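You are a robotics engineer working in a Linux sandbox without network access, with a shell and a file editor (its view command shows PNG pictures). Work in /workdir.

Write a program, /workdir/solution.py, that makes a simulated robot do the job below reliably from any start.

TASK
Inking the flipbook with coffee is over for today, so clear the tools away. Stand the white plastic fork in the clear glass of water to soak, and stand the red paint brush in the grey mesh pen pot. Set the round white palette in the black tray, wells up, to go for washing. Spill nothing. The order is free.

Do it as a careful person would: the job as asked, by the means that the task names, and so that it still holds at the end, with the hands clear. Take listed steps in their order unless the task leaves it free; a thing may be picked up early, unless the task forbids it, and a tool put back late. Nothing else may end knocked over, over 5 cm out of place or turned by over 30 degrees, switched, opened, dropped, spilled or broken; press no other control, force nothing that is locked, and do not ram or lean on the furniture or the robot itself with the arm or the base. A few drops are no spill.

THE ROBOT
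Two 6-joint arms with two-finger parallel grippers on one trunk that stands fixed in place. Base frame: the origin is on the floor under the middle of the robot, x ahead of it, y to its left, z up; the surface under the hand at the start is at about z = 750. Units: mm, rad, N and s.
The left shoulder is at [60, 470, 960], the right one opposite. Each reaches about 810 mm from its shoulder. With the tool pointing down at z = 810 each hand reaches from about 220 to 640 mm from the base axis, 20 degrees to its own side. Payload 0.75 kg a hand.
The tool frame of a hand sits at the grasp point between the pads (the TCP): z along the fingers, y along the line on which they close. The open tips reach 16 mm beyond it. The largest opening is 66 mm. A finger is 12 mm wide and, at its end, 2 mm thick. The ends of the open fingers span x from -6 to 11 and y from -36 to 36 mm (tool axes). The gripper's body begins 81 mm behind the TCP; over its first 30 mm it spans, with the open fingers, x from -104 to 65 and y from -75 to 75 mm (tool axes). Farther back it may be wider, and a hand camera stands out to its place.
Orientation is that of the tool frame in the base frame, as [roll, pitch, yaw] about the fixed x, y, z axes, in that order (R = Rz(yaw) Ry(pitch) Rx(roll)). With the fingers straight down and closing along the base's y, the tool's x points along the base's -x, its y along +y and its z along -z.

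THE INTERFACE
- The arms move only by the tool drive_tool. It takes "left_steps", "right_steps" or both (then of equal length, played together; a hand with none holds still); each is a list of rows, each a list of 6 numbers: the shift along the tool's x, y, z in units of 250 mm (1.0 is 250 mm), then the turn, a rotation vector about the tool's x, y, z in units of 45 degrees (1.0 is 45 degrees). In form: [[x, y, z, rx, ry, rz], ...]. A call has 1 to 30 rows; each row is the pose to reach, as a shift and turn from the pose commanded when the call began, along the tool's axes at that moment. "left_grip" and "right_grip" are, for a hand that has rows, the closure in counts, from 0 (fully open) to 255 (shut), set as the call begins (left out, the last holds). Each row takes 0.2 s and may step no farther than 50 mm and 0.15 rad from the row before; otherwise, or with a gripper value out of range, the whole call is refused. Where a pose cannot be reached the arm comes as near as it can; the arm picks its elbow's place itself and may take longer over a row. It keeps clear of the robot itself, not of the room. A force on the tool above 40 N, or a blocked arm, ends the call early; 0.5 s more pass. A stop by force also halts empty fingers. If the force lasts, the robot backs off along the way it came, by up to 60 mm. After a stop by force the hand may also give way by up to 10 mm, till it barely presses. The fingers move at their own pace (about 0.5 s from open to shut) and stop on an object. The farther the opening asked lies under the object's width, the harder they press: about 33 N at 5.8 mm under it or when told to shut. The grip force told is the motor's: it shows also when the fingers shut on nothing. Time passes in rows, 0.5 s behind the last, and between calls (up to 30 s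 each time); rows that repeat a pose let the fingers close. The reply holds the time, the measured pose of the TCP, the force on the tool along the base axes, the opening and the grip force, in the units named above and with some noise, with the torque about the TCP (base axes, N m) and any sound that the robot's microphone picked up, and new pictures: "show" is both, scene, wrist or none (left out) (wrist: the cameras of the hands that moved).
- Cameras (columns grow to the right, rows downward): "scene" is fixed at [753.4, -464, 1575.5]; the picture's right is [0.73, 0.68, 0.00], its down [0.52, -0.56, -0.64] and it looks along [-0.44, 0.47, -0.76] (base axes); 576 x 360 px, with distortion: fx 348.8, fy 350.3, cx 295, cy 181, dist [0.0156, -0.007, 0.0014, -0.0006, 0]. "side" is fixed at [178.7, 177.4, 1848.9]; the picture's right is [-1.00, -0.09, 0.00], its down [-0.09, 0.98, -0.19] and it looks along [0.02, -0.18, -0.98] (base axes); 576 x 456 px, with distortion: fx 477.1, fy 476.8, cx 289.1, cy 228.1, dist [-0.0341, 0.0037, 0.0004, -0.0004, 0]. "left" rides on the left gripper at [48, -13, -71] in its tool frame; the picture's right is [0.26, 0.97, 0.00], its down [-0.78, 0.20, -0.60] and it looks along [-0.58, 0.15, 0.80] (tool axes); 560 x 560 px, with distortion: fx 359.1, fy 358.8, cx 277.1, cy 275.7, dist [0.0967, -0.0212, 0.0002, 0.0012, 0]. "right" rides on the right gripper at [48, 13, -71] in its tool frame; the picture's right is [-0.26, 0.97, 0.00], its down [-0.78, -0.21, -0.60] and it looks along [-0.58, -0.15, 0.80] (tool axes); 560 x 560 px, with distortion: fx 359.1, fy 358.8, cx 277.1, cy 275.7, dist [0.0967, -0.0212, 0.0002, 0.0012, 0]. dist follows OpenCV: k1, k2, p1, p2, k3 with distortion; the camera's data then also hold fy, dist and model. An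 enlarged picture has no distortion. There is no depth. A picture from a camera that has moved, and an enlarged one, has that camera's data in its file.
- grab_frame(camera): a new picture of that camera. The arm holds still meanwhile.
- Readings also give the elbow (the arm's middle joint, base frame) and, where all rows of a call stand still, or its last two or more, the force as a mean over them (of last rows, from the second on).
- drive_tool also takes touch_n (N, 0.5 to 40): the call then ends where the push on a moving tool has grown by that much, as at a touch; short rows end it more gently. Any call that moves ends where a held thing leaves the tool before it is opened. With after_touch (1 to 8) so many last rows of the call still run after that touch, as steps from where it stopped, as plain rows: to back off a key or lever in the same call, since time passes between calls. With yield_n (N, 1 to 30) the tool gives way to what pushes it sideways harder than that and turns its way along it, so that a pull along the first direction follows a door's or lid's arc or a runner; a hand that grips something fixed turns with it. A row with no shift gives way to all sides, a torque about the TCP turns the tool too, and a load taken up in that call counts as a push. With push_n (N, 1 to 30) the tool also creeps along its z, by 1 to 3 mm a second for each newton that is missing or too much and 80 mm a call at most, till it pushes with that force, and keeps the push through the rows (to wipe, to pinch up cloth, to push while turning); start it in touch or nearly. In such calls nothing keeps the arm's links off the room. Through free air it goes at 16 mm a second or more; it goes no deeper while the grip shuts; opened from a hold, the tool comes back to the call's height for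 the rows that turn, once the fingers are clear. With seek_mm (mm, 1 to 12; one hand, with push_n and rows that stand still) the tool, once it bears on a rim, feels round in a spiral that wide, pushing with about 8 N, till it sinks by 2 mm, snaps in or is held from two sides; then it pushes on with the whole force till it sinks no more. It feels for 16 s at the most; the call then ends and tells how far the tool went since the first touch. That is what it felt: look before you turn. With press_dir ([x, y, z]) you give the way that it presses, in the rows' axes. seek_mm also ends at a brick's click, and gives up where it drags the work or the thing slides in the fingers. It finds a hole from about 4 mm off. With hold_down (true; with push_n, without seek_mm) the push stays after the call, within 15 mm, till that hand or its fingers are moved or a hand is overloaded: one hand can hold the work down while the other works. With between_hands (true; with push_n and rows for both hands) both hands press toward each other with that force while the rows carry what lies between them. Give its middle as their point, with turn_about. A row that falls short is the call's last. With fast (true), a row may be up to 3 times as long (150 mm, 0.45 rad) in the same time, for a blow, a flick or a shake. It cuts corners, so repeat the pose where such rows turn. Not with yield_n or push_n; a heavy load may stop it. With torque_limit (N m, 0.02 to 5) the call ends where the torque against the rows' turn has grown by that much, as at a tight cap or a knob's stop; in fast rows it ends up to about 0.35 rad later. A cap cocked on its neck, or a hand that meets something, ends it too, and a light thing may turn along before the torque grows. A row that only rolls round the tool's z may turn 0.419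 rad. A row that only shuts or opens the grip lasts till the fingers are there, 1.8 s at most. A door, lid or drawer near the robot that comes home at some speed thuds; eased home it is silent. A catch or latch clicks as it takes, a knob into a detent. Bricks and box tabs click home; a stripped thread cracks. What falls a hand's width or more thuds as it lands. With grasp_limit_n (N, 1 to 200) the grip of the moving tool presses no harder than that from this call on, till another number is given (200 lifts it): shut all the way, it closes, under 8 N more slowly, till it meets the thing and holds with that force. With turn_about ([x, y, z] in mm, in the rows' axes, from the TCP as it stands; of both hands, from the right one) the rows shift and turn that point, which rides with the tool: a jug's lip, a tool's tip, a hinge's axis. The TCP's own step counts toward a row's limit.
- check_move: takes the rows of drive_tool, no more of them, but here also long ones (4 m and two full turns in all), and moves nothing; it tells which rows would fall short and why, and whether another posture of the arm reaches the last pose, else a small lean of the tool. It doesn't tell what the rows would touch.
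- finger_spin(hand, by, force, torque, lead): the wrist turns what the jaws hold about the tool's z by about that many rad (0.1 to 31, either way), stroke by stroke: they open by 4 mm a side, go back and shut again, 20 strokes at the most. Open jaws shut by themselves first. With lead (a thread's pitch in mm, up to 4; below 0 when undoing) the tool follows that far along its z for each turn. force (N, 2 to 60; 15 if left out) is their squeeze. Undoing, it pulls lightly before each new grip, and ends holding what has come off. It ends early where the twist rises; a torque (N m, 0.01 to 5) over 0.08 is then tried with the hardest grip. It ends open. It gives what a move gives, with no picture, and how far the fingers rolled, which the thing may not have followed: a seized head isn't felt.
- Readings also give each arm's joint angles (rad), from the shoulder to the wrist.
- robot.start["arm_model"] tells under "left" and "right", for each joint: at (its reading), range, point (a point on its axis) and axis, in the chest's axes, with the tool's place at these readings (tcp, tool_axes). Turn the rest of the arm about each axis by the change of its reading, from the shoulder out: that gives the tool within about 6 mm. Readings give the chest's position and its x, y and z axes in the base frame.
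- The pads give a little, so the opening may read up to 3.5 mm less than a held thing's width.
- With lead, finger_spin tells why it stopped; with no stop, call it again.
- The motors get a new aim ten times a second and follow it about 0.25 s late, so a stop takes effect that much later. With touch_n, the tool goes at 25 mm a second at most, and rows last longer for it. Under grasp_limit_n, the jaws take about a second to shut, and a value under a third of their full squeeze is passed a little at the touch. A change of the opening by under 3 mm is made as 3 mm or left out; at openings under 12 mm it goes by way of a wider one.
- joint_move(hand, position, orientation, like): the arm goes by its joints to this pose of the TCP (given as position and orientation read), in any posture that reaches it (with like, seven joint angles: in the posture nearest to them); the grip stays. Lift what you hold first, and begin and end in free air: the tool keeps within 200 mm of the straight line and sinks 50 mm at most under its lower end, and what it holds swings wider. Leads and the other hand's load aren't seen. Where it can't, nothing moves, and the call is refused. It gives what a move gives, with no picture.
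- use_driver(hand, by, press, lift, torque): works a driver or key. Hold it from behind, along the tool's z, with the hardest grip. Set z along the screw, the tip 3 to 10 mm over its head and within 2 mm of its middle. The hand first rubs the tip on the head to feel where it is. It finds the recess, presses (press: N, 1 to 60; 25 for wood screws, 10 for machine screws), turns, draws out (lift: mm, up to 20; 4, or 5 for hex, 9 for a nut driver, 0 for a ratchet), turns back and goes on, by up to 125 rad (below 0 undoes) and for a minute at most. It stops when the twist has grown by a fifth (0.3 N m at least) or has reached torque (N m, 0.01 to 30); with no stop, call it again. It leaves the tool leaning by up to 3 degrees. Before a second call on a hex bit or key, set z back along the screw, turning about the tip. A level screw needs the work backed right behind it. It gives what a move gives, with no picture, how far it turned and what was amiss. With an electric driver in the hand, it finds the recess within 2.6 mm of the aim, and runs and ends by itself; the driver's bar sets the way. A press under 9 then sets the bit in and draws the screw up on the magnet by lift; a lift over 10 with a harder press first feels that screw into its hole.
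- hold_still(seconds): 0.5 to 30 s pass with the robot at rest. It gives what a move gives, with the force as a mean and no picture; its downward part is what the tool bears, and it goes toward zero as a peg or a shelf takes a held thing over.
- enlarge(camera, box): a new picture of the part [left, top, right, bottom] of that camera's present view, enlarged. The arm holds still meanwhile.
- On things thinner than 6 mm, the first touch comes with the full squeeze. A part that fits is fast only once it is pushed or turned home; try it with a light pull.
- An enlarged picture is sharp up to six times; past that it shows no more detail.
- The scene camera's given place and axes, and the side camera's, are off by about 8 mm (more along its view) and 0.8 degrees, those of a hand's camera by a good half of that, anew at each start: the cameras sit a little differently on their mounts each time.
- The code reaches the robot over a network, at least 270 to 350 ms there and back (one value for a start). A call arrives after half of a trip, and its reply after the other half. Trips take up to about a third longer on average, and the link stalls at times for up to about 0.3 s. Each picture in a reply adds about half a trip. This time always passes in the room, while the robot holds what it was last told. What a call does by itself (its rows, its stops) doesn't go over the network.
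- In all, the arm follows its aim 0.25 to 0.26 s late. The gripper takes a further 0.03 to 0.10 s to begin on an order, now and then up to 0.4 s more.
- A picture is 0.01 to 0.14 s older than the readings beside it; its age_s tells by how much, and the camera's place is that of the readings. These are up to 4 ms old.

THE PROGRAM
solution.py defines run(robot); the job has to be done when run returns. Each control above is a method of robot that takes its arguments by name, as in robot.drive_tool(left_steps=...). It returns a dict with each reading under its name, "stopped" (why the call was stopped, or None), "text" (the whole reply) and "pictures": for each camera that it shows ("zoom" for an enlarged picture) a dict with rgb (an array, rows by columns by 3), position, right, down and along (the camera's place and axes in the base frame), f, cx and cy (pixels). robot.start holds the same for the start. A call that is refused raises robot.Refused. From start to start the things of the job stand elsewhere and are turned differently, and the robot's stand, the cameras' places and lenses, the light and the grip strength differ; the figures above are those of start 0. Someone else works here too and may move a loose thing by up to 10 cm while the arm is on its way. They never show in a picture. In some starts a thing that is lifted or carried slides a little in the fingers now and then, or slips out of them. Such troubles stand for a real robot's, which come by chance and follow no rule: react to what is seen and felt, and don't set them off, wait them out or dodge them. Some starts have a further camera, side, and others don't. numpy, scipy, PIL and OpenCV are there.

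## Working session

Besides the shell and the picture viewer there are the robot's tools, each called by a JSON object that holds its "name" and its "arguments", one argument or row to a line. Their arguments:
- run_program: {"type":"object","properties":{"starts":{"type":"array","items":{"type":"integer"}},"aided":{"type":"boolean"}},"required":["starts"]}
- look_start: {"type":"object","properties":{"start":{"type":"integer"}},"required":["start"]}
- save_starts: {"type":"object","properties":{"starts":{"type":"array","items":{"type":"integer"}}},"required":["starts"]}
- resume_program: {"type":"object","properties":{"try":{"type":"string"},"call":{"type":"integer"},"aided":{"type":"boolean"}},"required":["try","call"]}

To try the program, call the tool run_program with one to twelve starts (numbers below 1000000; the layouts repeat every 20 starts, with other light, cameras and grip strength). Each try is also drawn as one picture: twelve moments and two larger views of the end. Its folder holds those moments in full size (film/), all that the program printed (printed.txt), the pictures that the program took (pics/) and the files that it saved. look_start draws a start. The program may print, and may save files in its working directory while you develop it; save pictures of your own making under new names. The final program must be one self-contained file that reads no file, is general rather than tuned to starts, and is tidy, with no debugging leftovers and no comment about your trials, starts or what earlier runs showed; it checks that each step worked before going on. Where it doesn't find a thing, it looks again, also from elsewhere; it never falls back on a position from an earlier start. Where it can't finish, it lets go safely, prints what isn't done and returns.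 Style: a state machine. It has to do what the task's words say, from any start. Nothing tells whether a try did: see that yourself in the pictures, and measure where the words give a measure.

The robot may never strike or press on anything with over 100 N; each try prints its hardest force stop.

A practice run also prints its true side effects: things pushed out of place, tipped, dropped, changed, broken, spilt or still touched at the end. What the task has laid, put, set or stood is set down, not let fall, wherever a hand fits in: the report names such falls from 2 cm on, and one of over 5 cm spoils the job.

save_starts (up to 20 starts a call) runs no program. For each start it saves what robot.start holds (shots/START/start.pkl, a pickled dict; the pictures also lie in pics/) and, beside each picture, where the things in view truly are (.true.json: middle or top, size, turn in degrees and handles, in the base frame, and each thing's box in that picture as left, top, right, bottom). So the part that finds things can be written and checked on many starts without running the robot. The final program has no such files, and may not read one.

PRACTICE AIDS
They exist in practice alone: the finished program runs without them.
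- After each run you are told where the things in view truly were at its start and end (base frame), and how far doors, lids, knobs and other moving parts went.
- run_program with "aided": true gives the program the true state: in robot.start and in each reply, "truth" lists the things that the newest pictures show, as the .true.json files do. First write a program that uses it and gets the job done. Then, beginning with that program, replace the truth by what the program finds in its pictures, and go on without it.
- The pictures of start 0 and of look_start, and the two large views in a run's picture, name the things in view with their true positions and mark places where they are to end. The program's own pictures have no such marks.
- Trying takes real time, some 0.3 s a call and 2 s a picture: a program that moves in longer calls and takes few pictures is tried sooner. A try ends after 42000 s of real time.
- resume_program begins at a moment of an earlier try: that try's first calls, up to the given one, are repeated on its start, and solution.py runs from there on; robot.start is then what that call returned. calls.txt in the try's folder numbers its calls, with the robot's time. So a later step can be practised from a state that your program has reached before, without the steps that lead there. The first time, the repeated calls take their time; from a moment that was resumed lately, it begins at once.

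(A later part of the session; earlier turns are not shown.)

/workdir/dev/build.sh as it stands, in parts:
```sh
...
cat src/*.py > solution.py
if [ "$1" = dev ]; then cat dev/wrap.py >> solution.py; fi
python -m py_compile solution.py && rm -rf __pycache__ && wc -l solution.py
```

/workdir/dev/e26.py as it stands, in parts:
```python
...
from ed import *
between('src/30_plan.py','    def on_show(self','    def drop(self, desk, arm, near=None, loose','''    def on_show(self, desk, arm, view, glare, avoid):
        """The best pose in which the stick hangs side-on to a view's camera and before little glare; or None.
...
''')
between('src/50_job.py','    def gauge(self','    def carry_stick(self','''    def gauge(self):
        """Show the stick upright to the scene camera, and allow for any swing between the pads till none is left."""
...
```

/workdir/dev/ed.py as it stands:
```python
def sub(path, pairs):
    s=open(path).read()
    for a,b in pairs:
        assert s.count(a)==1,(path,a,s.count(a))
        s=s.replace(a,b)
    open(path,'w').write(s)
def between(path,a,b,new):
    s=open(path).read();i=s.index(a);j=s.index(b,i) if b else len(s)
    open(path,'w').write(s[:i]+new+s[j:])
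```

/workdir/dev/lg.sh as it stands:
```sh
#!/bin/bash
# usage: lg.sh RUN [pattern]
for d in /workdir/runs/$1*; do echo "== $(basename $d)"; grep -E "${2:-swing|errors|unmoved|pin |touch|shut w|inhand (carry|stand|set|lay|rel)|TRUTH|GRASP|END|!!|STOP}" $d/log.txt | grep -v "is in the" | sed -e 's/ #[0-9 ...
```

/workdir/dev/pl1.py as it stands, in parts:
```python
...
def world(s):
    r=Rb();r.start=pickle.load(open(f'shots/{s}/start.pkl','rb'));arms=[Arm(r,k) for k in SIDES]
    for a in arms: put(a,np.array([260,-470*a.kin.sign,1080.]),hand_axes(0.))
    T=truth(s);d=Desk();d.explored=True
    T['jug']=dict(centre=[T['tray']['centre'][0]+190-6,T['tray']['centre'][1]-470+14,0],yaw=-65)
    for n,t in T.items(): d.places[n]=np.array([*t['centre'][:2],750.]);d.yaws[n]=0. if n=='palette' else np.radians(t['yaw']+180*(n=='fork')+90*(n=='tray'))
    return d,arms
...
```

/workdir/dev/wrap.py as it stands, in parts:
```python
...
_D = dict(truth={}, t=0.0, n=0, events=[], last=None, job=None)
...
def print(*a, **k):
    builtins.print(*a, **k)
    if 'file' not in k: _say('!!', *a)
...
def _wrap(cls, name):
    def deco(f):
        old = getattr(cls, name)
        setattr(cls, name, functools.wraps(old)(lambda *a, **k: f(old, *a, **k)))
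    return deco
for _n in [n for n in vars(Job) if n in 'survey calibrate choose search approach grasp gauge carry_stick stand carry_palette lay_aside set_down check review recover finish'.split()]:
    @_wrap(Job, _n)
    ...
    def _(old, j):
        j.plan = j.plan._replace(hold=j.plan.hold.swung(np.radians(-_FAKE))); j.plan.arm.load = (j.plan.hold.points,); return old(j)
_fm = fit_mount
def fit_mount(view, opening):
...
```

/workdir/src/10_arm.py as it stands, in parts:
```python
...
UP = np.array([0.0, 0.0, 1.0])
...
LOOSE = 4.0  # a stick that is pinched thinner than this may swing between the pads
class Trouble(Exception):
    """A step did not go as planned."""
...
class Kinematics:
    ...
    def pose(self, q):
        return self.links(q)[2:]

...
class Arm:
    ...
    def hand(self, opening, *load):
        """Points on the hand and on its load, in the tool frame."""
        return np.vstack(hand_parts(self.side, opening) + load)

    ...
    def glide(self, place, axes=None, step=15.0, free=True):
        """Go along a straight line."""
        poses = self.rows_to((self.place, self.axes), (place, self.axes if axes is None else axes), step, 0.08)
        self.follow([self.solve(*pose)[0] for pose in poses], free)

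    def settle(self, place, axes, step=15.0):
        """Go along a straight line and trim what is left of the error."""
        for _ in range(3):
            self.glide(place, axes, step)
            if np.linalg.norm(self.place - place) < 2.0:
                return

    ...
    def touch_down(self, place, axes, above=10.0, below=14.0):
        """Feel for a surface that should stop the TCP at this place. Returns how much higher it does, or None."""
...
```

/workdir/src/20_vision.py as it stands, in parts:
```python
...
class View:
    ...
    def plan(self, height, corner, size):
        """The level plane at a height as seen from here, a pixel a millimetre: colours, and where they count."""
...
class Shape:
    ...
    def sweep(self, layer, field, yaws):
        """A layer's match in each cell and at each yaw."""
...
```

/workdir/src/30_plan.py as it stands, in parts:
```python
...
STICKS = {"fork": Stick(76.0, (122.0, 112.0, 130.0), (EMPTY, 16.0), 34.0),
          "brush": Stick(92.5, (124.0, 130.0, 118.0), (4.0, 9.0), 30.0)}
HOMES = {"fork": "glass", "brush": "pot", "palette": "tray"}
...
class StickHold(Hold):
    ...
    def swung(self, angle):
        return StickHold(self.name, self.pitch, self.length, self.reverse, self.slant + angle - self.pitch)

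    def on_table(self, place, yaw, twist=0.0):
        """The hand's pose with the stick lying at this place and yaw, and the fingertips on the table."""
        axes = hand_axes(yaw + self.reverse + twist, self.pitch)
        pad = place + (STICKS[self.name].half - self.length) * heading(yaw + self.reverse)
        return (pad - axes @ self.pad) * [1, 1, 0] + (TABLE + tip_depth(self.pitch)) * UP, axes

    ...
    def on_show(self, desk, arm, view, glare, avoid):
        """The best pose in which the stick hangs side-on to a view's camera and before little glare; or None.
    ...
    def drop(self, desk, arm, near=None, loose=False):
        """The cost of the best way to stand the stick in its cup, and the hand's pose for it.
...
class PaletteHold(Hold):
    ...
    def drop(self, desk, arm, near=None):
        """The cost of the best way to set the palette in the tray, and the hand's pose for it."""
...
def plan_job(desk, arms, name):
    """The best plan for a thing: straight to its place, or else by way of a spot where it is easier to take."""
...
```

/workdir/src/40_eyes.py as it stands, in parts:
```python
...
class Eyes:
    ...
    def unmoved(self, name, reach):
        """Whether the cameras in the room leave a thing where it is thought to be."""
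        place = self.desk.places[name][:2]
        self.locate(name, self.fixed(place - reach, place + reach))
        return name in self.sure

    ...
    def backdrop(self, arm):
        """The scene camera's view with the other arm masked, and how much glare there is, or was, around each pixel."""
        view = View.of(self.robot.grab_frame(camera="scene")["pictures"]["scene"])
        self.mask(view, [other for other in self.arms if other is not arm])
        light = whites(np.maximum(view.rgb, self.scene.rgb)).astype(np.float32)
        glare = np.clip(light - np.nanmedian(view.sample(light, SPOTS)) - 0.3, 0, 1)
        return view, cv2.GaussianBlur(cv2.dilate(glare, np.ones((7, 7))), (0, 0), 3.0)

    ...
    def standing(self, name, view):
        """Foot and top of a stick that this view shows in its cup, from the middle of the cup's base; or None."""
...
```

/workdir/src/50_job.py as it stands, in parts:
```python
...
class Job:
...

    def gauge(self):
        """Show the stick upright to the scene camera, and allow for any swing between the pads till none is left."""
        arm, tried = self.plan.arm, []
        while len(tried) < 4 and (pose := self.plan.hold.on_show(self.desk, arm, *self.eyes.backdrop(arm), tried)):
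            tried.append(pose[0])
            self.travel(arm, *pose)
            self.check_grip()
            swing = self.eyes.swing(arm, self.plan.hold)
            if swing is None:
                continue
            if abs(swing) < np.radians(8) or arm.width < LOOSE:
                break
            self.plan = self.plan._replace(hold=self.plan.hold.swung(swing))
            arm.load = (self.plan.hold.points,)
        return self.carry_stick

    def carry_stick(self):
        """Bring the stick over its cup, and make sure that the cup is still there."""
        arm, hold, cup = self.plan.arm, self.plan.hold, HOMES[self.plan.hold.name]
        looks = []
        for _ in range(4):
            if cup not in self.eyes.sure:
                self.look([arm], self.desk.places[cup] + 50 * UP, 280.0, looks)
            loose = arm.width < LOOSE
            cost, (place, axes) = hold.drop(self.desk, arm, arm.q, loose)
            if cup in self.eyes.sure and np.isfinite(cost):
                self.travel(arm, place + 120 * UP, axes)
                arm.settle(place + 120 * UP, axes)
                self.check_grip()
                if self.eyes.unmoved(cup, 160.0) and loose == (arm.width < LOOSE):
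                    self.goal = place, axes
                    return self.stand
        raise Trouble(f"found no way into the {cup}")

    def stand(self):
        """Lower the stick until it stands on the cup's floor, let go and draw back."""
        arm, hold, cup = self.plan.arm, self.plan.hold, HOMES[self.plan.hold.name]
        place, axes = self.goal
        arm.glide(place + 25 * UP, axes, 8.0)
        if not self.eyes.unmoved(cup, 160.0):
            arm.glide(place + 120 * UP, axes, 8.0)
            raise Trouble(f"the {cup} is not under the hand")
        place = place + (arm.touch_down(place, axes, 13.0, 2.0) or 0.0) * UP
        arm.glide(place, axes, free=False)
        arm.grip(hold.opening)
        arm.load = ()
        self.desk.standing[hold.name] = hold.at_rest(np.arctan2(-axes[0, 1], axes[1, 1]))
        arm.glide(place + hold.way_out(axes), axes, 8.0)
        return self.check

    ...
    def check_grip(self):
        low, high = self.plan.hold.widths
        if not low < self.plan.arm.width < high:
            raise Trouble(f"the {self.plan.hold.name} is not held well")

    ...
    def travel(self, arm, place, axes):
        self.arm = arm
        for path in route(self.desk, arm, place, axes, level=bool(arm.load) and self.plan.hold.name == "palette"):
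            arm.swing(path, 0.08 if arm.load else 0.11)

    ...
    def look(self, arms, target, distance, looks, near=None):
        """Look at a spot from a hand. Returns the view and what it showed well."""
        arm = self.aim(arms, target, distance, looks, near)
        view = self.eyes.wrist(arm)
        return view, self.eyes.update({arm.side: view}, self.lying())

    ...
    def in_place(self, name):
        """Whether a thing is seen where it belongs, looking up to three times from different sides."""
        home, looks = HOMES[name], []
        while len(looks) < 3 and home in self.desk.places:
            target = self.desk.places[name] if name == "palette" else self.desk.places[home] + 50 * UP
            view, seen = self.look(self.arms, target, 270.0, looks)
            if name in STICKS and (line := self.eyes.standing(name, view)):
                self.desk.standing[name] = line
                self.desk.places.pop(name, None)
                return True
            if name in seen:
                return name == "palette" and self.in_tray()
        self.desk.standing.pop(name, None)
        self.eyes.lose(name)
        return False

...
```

```bash
cd /workdir && python - <<'EOF'
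import sys; sys.path.insert(0,'dev')
from ed import *
between('src/50_job.py','    def gauge(self','        place = place + (arm.touch_down(place, axes, 13.0','''    def gauge(self):
        """Show the stick upright to the scene camera, and allow for any swing between the pads till none is left."""
        arm, hold, tried = self.plan.arm, self.plan.hold, []
        arm.load = (hold.sweep(),)
        while len(tried) < 4 and (pose := hold.on_show(self.desk, arm, *self.eyes.backdrop(arm), tried)):
            tried.append(pose[0])
            self.travel(arm, *pose)
            self.check_grip()
            swing = self.eyes.swing(arm, hold)
            if swing is None:
                continue
            if abs(swing) < np.radians(8):
                break
            hold = hold.swung(swing)
            if arm.width < LOOSE:
                break
        self.plan, arm.load = self.plan._replace(hold=hold), (hold.points,)
        return self.carry_stick

    def carry_stick(self):
        """Bring the stick over its cup, and make sure that the cup is still there."""
        arm, hold, cup = self.plan.arm, self.plan.hold, HOMES[self.plan.hold.name]
        loose = arm.width < LOOSE
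        cost, (place, axes) = hold.drop(self.desk, arm, arm.q, loose)
        if not np.isfinite(cost):
            raise Trouble(f"found no way into the {cup}")
        self.travel(arm, place + 120 * UP, axes)
        arm.settle(place + 120 * UP, axes)
        self.check_grip()
        if arm.width < LOOSE and not loose:
            return self.gauge
        self.goal = place, axes
        return self.stand if self.eyes.unmoved(cup, 160.0) else self.find_cup

    def find_cup(self):
        """Look for the cup again, with the stick in hand."""
        arm, cup = self.plan.arm, HOMES[self.plan.hold.name]
        if len(self.looks[cup]) > 3:
            raise Trouble(f"the {cup} is not where it was")
        self.look([arm], self.desk.places[cup] + 50 * UP, 280.0, self.looks[cup])
        return self.gauge if cup in self.eyes.sure else self.find_cup

    def stand(self):
        """Lower the stick until it stands on the cup's floor, let go and draw back."""
        arm, hold, cup = self.plan.arm, self.plan.hold, HOMES[self.plan.hold.name]
        place, axes = self.goal
        arm.glide(place + 25 * UP, axes, 8.0)
        if not self.eyes.unmoved(cup, 160.0):
            arm.glide(place + 120 * UP, axes, 8.0)
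            return self.find_cup
''')
sub('src/50_job.py',[
("if name in STICKS and (line := self.eyes.standing(name, view)):","if name in STICKS and home in seen and (line := self.eyes.standing(name, view)):")])
sub('src/30_plan.py',[
('''    def on_table(self, place, yaw, twist=0.0):
        """The hand's pose with the stick lying''','''    def sweep(self):
        """Points on the stick wherever its weight may swing it to."""
        return np.vstack([self.swung(angle).points for angle in np.radians([0, 20, 40, 60])])

    def on_table(self, place, yaw, twist=0.0):
        """The hand's pose with the stick lying''')])
sub('dev/wrap.py',[("grasp gauge carry_stick","grasp gauge find_cup carry_stick"),
("""        j.plan = j.plan._replace(hold=j.plan.hold.swung(np.radians(-_FAKE))); j.plan.arm.load = (j.plan.hold.points,); return old(j)
""","""        if j.plan.hold.slant == j.plan.hold.pitch and _D.get('faked') is not j.origin:
            _D['faked'] = j.origin; j.plan = j.plan._replace(hold=j.plan.hold.swung(np.radians(-_FAKE)))
        return old(j)
    @_wrap(Eyes, 'unmoved')
    def _(old, e, name, reach):
        r = old(e, name, reach); k = _D['cnt' + name] = _D.get('cnt' + name, 0) + 1
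        if (name, k) in (('glass', 2), ('pot', 1)): e.sure.discard(name); return False
        return r
""")])
EOF
dev/build.sh dev; cat > dev/sl1.py <<'EOF'
from lib import *
import pl1
for s in range(20):
    d,arms=pl1.world(s); line='%2d'%s
    for n in ('fork','brush'):
        p=pl1.plan_job(d,arms,n)
        if p.relay: line+=' | relay'; continue
        old=d.places.pop(n); line+=' | %s p%.0f '%(n,np.degrees(p.hold.pitch))+' '.join('%.1f'%p.hold.swung(np.radians(a)).drop(d,p.arm)[0] for a in (-10,0,15,30,45,60)); d.places[n]=old
    print(line)
EOF
python dev/sl1.py
```

```text
1773 solution.py
 0 | fork p20 0.4 0.3 0.3 inf inf 1.0 | brush p12 0.5 0.4 0.4 0.3 0.3 0.2
 1 | fork p4 0.4 0.1 0.1 0.1 0.1 0.1 | brush p12 0.4 0.3 0.2 0.2 0.2 0.1
 2 | fork p4 2.0 0.4 0.2 0.2 0.2 0.2 | brush p20 0.4 0.3 0.3 0.3 0.2 0.2
 3 | fork p12 0.5 0.4 0.4 inf inf inf | brush p4 1.5 0.4 0.4 0.4 0.3 0.3
 4 | fork p20 0.3 0.2 0.2 0.2 0.2 0.2 | brush p20 0.2 0.2 0.2 0.1 0.1 0.1
 5 | fork p4 1.7 0.5 0.3 0.3 0.2 0.2 | brush p4 1.5 0.4 0.4 0.4 0.3 0.3
 6 | fork p36 0.3 0.3 inf inf 1.2 0.4 | brush p4 1.8 0.6 0.4 0.4 0.4 0.3
 7 | fork p36 0.1 0.1 0.1 0.1 0.2 0.2 | brush p20 0.5 0.4 0.4 0.3 0.3 0.3
 8 | fork p12 1.1 0.4 0.3 0.2 0.2 0.2 | brush p20 0.4 0.4 0.3 0.3 0.2 0.2
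 9 | fork p12 1.2 0.5 0.2 0.2 0.3 0.4 | brush p4 1.5 0.4 0.4 0.4 0.3 0.3
10 | relay | brush p20 0.2 0.2 0.2 0.1 0.1 0.1
11 | fork p4 1.3 0.5 0.4 0.5 0.7 inf | brush p28 0.3 0.3 0.3 0.2 0.2 0.3
12 | fork p20 0.3 0.3 0.2 0.2 0.2 0.2 | brush p12 0.6 0.4 0.4 0.3 0.3 0.2
13 | fork p12 1.5 0.6 0.3 0.3 inf inf | brush p4 1.5 0.5 0.4 0.4 0.4 0.3
14 | fork p12 0.2 0.2 0.1 0.1 0.1 0.1 | brush p20 0.5 0.2 0.2 0.1 0.1 0.1
15 | fork p4 1.4 0.6 0.2 0.2 0.2 0.2 | brush p12 0.5 0.4 0.4 0.3 0.3 0.2
16 | fork p20 0.7 0.4 0.3 1.0 inf 0.9 | brush p4 1.6 0.6 0.4 0.4 0.3 0.3
17 | fork p20 0.3 0.3 0.2 0.2 0.2 0.2 | brush p20 0.4 0.4 0.3 0.3 0.2 0.2
18 | relay | brush p4 1.5 0.4 0.4 0.4 0.3 0.3
19 | fork p20 0.4 0.2 0.3 inf inf 1.0 | brush p12 0.5 0.4 0.4 0.3 0.3 0.2
```

{"name": "run_program", "arguments": {
  "starts": [8,5,33,14],
  "aided": true
}}

```text
start 8: the program ran to its end; ended at 776 s after 274 calls; force stops 0; side effects: none; picture: runs/026_start8/film.png
truly, at the start (base frame, mm): stained plastic fork middle [446.0, 8.0, 756.0], turned 101.0 degrees; rinsing glass middle [295.0, 30.0, 796.0], turned -130.0 degrees; paint palette middle [579.0, 25.0, 757.0], turned 99.0 degrees; card tray top [370.0, 260.0, 754.0], turned -90.0 degrees; paint brush middle [393.0, -239.0, 753.0], turned 172.0 degrees; pen pot middle [371.0, -146.0, 799.0], turned 107.0 degrees; card tray middle [370.0, 260.0, 782.0], turned -90.0 degrees; small coffee jug middle [560.0, -210.0, 790.0], turned -65.0 degrees
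truly, at the end (base frame, mm): stained plastic fork middle [284.0, 16.0, 820.0], turned -132.0 degrees; rinsing glass middle [295.0, 30.0, 796.0], turned -130.0 degrees; paint palette middle [422.0, 247.0, 761.0], turned 79.0 degrees; card tray top [370.0, 260.0, 754.0], turned -90.0 degrees; paint brush middle [366.0, -127.0, 831.0], turned -63.0 degrees; pen pot middle [371.0, -146.0, 799.0], turned 107.0 degrees; pencil middle [350.0, 612.0, 754.0], turned -90.0 degrees; card tray middle [370.0, 260.0, 783.0], turned -90.0 degrees; paper napkin middle [470.0, -350.0, 750.0], its own corners [[393.0, -300.0, 750.0], [420.0, -427.0, 750.0], [547.0, -400.0, 751.0], [520.0, -273.0, 751.0]], 100% lying open; half-inked card middle [520.0, 500.0, 759.0], its own corners [[472.0, 576.0, 759.0], [472.0, 424.0, 759.0], [568.0, 424.0, 759.0], [568.0, 576.0, 759.0]], 100% lying open; light pad middle [525.0, 520.0, 754.0], turned -90.0 degrees; wrapped pack of cards middle [560.0, -490.0, 762.0], turned -10.0 degrees; eraser middle [470.0, 690.0, 755.0], turned -20.0 degrees
truly, parts that move: light pad power key slides from 0 (shut) to 2 (open) mm: -0 at the start, -0 to -0 on the way, -0 at the end; desk fan vanes turns from 0 (shut) to 180 (open) degrees: 0 at the start, 0 to 0 on the way, 0 at the end; key lamp switch turns from -8 (shut) to 8 (open) degrees: 8 at the start, 8 to 8 on the way, 8 at the end; dial turns from 0 (shut) to 355 (open) degrees: 0 at the start, 0 to 0 on the way, 0 at the end; desk fan speed dial turns from 0 (shut) to 120 (open) degrees: 0 at the start, 0 to 0 on the way, 0 at the end
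In 'approach': the brush is not under the hand.
The fork is in the glass.
The brush is in the pot.
The palette is in the tray.

start 5: the program ran to its end; ended at 908 s after 324 calls; force stops 0; side effects: none; picture: runs/026_start5/film.png
truly, at the start (base frame, mm): stained plastic fork middle [480.0, 187.0, 756.0], turned 110.0 degrees; rinsing glass middle [341.0, 173.0, 796.0], turned -121.0 degrees; paint palette middle [624.0, 172.0, 757.0], turned 82.0 degrees; card tray top [420.0, 410.0, 754.0], turned -90.0 degrees; paint brush middle [491.0, -110.0, 754.0], turned -63.0 degrees; pen pot middle [259.0, -32.0, 799.0], turned 171.0 degrees; small coffee jug middle [610.0, -60.0, 790.0], turned -65.0 degrees; card tray middle [420.0, 410.0, 782.0], turned -90.0 degrees; paper napkin middle [520.0, -200.0, 750.0], its own corners [[443.0, -150.0, 750.0], [470.0, -277.0, 750.0], [597.0, -250.0, 751.0], [570.0, -123.0, 751.0]], 100% lying open
truly, at the end (base frame, mm): stained plastic fork middle [358.0, 179.0, 820.0], turned 21.0 degrees; rinsing glass middle [341.0, 173.0, 796.0], turned -121.0 degrees; paint palette middle [473.0, 410.0, 761.0], turned 81.0 degrees; card tray top [420.0, 410.0, 754.0], turned -90.0 degrees; paint brush middle [243.0, -22.0, 830.0], turned -47.0 degrees; pen pot middle [259.0, -33.0, 799.0], turned 171.0 degrees; card tray middle [420.0, 410.0, 783.0], turned -90.0 degrees; mug middle [570.0, -700.0, 957.0], turned 110.0 degrees
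truly, parts that move: desk fan vanes turns from 0 (shut) to 180 (open) degrees: 0 at the start, 0 to 0 on the way, 0 at the end; desk fan speed dial turns from 0 (shut) to 120 (open) degrees: 0 at the start, 0 to 0 on the way, 0 at the end; dial turns from 0 (shut) to 355 (open) degrees: 0 at the start, 0 to 0 on the way, 0 at the end; key lamp switch turns from -8 (shut) to 8 (open) degrees: 8 at the start, 8 to 8 on the way, 8 at the end; light pad power key slides from 0 (shut) to 2 (open) mm: -0 at the start, -0 to -0 on the way, -0 at the end
In 'approach': the fork is not under the hand.
The fork is in the glass.
The brush is in the pot.
The palette is in the tray.

start 33: the program ran to its end; ended at 898 s after 358 calls; force stops 0; side effects: none; picture: runs/026_start33/film.png
truly, at the start (base frame, mm): stained plastic fork middle [431.0, -28.0, 756.0], turned 121.0 degrees; rinsing glass middle [302.0, -68.0, 796.0], turned 163.0 degrees; paint palette middle [597.0, -33.0, 757.0], turned -92.0 degrees; card tray top [370.0, 210.0, 754.0], turned -90.0 degrees; paint brush middle [389.0, -246.0, 753.0], turned 180.0 degrees; pen pot middle [225.0, -198.0, 799.0], turned -16.0 degrees; small coffee jug middle [560.0, -260.0, 790.0], turned -65.0 degrees; card tray middle [370.0, 210.0, 782.0], turned -90.0 degrees; paper napkin middle [470.0, -400.0, 750.0], its own corners [[393.0, -350.0, 750.0], [420.0, -477.0, 750.0], [547.0, -450.0, 751.0], [520.0, -323.0, 751.0]], 100% lying open
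truly, at the end (base frame, mm): stained plastic fork middle [300.0, -86.0, 820.0], turned -96.0 degrees; rinsing glass middle [302.0, -68.0, 796.0], turned 163.0 degrees; paint palette middle [419.0, 214.0, 761.0], turned -26.0 degrees; card tray top [370.0, 210.0, 754.0], turned -90.0 degrees; paint brush middle [208.0, -192.0, 831.0], turned -31.0 degrees; pen pot middle [226.0, -198.0, 799.0], turned -16.0 degrees; pencil middle [350.0, 562.0, 754.0], turned -90.0 degrees; paper napkin middle [470.0, -400.0, 750.0], its own corners [[393.0, -350.0, 750.0], [420.0, -477.0, 750.0], [547.0, -450.0, 751.0], [520.0, -323.0, 751.0]], 100% lying open; half-inked card middle [520.0, 450.0, 759.0], its own corners [[472.0, 526.0, 759.0], [472.0, 374.0, 759.0], [568.0, 374.0, 759.0], [568.0, 526.0, 759.0]], 100% lying open; eraser middle [470.0, 640.0, 755.0], turned -20.0 degrees; light pad middle [525.0, 470.0, 754.0], turned -90.0 degrees; card tray middle [370.0, 210.0, 783.0], turned -90.0 degrees; wrapped pack of cards middle [560.0, -540.0, 762.0], turned -10.0 degrees
truly, parts that move: light pad power key slides from 0 (shut) to 2 (open) mm: -0 at the start, -0 to -0 on the way, -0 at the end; desk fan vanes turns from 0 (shut) to 180 (open) degrees: 0 at the start, 0 to 0 on the way, 0 at the end; dial turns from 0 (shut) to 355 (open) degrees: 0 at the start, 0 to 0 on the way, 0 at the end; desk fan speed dial turns from 0 (shut) to 120 (open) degrees: 0 at the start, 0 to 0 on the way, 0 at the end
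In 'gauge': the right arm stopped: stopped in row 6 (right hand): the held thing left the tool; the commanded pose is now the measured one.
In 'grasp': the left arm stopped: stopped in row 8 (left hand): the held thing left the tool; the commanded pose is now the measured one.
The fork is in the glass.
The brush is in the pot.
The palette is in the tray.

start 14: the program ran to its end; ended at 712 s after 274 calls; force stops 0; side effects: none; picture: runs/026_start14/film.png
truly, at the start (base frame, mm): stained plastic fork middle [381.0, -45.0, 756.0], turned -85.0 degrees; rinsing glass middle [270.0, -62.0, 796.0], turned 13.0 degrees; paint palette middle [573.0, -37.0, 757.0], turned -97.0 degrees; card tray top [370.0, 210.0, 754.0], turned -90.0 degrees; paint brush middle [479.0, -240.0, 753.0], turned -97.0 degrees; pen pot middle [298.0, -202.0, 799.0], turned -73.0 degrees; card tray middle [370.0, 210.0, 782.0], turned -90.0 degrees; small coffee jug middle [560.0, -260.0, 790.0], turned -65.0 degrees; paper napkin middle [470.0, -400.0, 750.0], its own corners [[393.0, -350.0, 750.0], [420.0, -477.0, 750.0], [547.0, -450.0, 751.0], [520.0, -323.0, 751.0]], 100% lying open
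truly, at the end (base frame, mm): stained plastic fork middle [255.0, -53.0, 820.0], turned 150.0 degrees; rinsing glass middle [270.0, -62.0, 796.0], turned 13.0 degrees; paint palette middle [421.0, 207.0, 761.0], turned -59.0 degrees; card tray top [370.0, 210.0, 754.0], turned -90.0 degrees; paint brush middle [278.0, -199.0, 831.0], turned -20.0 degrees; pen pot middle [298.0, -202.0, 799.0], turned -73.0 degrees; pencil middle [350.0, 562.0, 754.0], turned -90.0 degrees; paper napkin middle [470.0, -400.0, 750.0], its own corners [[393.0, -350.0, 750.0], [420.0, -477.0, 750.0], [547.0, -450.0, 751.0], [520.0, -323.0, 751.0]], 100% lying open; half-inked card middle [520.0, 450.0, 759.0], its own corners [[472.0, 526.0, 759.0], [472.0, 374.0, 759.0], [568.0, 374.0, 759.0], [568.0, 526.0, 759.0]], 100% lying open; light pad middle [525.0, 470.0, 754.0], turned -90.0 degrees; eraser middle [470.0, 640.0, 755.0], turned -20.0 degrees; card tray middle [370.0, 210.0, 783.0], turned -90.0 degrees; wrapped pack of cards middle [560.0, -540.0, 762.0], turned -10.0 degrees
truly, parts that move: light pad power key slides from 0 (shut) to 2 (open) mm: -0 at the start, -0 to -0 on the way, -0 at the end; desk fan vanes turns from 0 (shut) to 180 (open) degrees: 0 at the start, 0 to 0 on the way, 0 at the end; dial turns from 0 (shut) to 355 (open) degrees: 0 at the start, 0 to 0 on the way, 0 at the end; desk fan speed dial turns from 0 (shut) to 120 (open) degrees: 0 at the start, 0 to 0 on the way, 0 at the end; key lamp switch turns from -8 (shut) to 8 (open) degrees: 8 at the start, 8 to 8 on the way, 8 at the end
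The fork is in the glass.
The brush is in the pot.
The palette is in the tray.
```

```bash
cd /workdir; dev/lg.sh 026 "swing|FIND_CUP|inhand rel|TRUTH|!! In|BUG" 110
```

```text
== 026_start14
 302.7 swing fork 26 true 25 slant -13 at [ 281.3 -0.1 1024.1] w 11.6 cpu 0.1
 310.9 swing fork 0 true -1 slant 13 at [ 397.8 -239.5 940.6] w 11.6 cpu 0.1
 328.8 FIND_CUP 
 341.6 swing fork 0 true -1 slant 13 at [ 281.6 0.8 1021.7] w 11.6 cpu 0.1
 361.8 inhand release fork [ 2.8 -2.2 1.6] tilt 70 model 72 yaw 148.0 
 611.7 swing brush 25 true 26 slant 3 at [360.9 -40.1 942.9] w 5.6 cpu 0.1
 617.8 swing brush 0 true 1 slant 28 at [ 439. -238.7 939.4] w 5.6 cpu 0.1
 625.7 FIND_CUP 
 642.6 swing brush 0 true 1 slant 28 at [ 438.5 -238.9 939.7] w 5.6 cpu 0.1
 666.2 inhand release brush [ 1.3 0.6 -2. ] tilt 73 model 72 yaw -22.0 
== 026_start33
 353.2 !! In 'gauge': the right arm stopped: stopped in row 6 (right hand): the held thing left the tool.
 353.2 inhand release brush [ 21. 3. -120.8] tilt 1 model 25 yaw 179.0 
 414.5 swing brush 25 true 26 slant -21 at [ 399.3 -200.1 1018.7] w 5.8 cpu 0.1
 420.3 swing brush 0 true 1 slant 4 at [ 320.3 -279.6 944.3] w 5.8 cpu 0.1
 431.1 FIND_CUP 
 449.7 swing brush 1 true 0 slant 4 at [ 440.5 -200.3 940.1] w 5.8 cpu 0.1
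 473.5 inhand release brush [ 7.1 2.1 -7. ] tilt 71 model 72 yaw -32.0 
 537.1 !! In 'grasp': the left arm stopped: stopped in row 8 (left hand): the held thing left the tool.
 537.1 inhand release fork [ 6.3 6.6 -25.1] tilt 0 model 1 yaw 114.0 
 605.9 swing fork 24 true 25 slant -13 at [ 360.9 -159.7 1021.9] w 11.2 cpu 0.1
 615.9 swing fork 2 true 2 slant 11 at [ 439.6 160.3 1023.8] w 11.2 cpu 0.1
 634.1 FIND_CUP 
 647.5 swing fork 4 true 2 slant 11 at [ 361.6 -160.6 940.5] w 11.3 cpu 0.1
 672.1 inhand release fork [ 4.2 3.4 -1.5] tilt 74 model 72 yaw -94.0 
== 026_start5
 366.6 TRUTH fork [480.0, 187.0, 756.0] @361 -> [431.0, 128.0, 756.0] yaw 110.0 tilt 0
 366.6 !! In 'approach': the fork is not under the hand.
 507.3 swing brush 26 true 25 slant -21 at [279.6 40.3 941.5] w 5.7 cpu 0.1
 534.2 swing brush 0 true 0 slant 5 at [281.7 198.1 940.8] w 5.7 cpu 0.1
 557.8 FIND_CUP 
 585.3 swing brush 0 true 1 slant 5 at [280.8 201.3 939.5] w 5.5 cpu 0.1
 622.1 inhand release brush [ 2. -0.5 -12.7] tilt 72 model 72 yaw -53.0 
 702.9 inhand release fork [ 1.9 -4.4 2.4] tilt 0 model 0 yaw 70.0 
 788.8 swing fork 30 true 29 slant -5 at [ 280.3 201.2 1018.1] w 11.2 cpu 0.1
 801.5 swing fork 1 true -2 slant 25 at [442.4 120.6 940.9] w 11.2 cpu 0.1
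 820.1 FIND_CUP 
 831.1 swing fork 1 true -2 slant 25 at [439.9 120.7 939.4] w 11.2 cpu 0.1
 857.9 inhand release fork [ 0.1 -4.6 3.8] tilt 70 model 72 yaw 21.0 
== 026_start8
 379.9 TRUTH brush [393.0, -239.0, 753.0] @378 -> [438.0, -207.0, 753.0] yaw 174.0 tilt 1
 379.9 !! In 'approach': the brush is not under the hand.
 496.1 swing fork 28 true 25 slant -13 at [ 280.2 -240.8 1020.9] w 11.5 cpu 0.1
 516.2 swing fork -4 true -1 slant 15 at [278.3 239.2 947. ] w 11.5 cpu 0.1
 538.3 FIND_CUP 
 555.0 swing fork -3 true -3 slant 15 at [ 278.4 -118.7 940.7] w 11.5 cpu 0.1
 580.5 inhand release fork [2.5 1.8 1.6] tilt 68 model 72 yaw -130.0 
 664.0 swing brush 26 true 26 slant -29 at [ 476.9 -238.8 1017.3] w 5.8 cpu 0.1
 673.6 swing brush -1 true 1 slant -3 at [ 280.7 -279.7 939.7] w 5.8 cpu 0.1
 682.6 FIND_CUP 
 703.5 swing brush -1 true 1 slant -3 at [ 320.1 -277.9 936.9] w 5.8 cpu 0.1
 729.7 inhand release brush [-1.8 0.1 -1.5] tilt 72 model 72 yaw -60.0 
```

```bash
cd /workdir && ls && wc -l src/*.py && cat dev/build.sh && grep -n "_FAKE\|_NOSIDE" dev/wrap.py
```

```text
dev
pics
runs
shots
solution.py
src
start0
  260 src/10_arm.py
   35 src/15_hand.py
  374 src/20_vision.py
  344 src/30_plan.py
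  247 src/40_eyes.py
  381 src/50_job.py
 1641 total
#!/bin/bash
cd /workdir
cat src/*.py > solution.py
if [ "$1" = dev ]; then cat dev/wrap.py >> solution.py; fi
python -m py_compile solution.py && rm -rf __pycache__ && wc -l solution.py
8:_NOSIDE = False
9:_FAKE = 25
106:if _FAKE:
110:            _D['faked'] = j.origin; j.plan = j.plan._replace(hold=j.plan.hold.swung(np.radians(-_FAKE)))
127:    if _NOSIDE: r.start = dict(robot.start, pictures={k: v for k, v in robot.start['pictures'].items() if k != 'side'})
```

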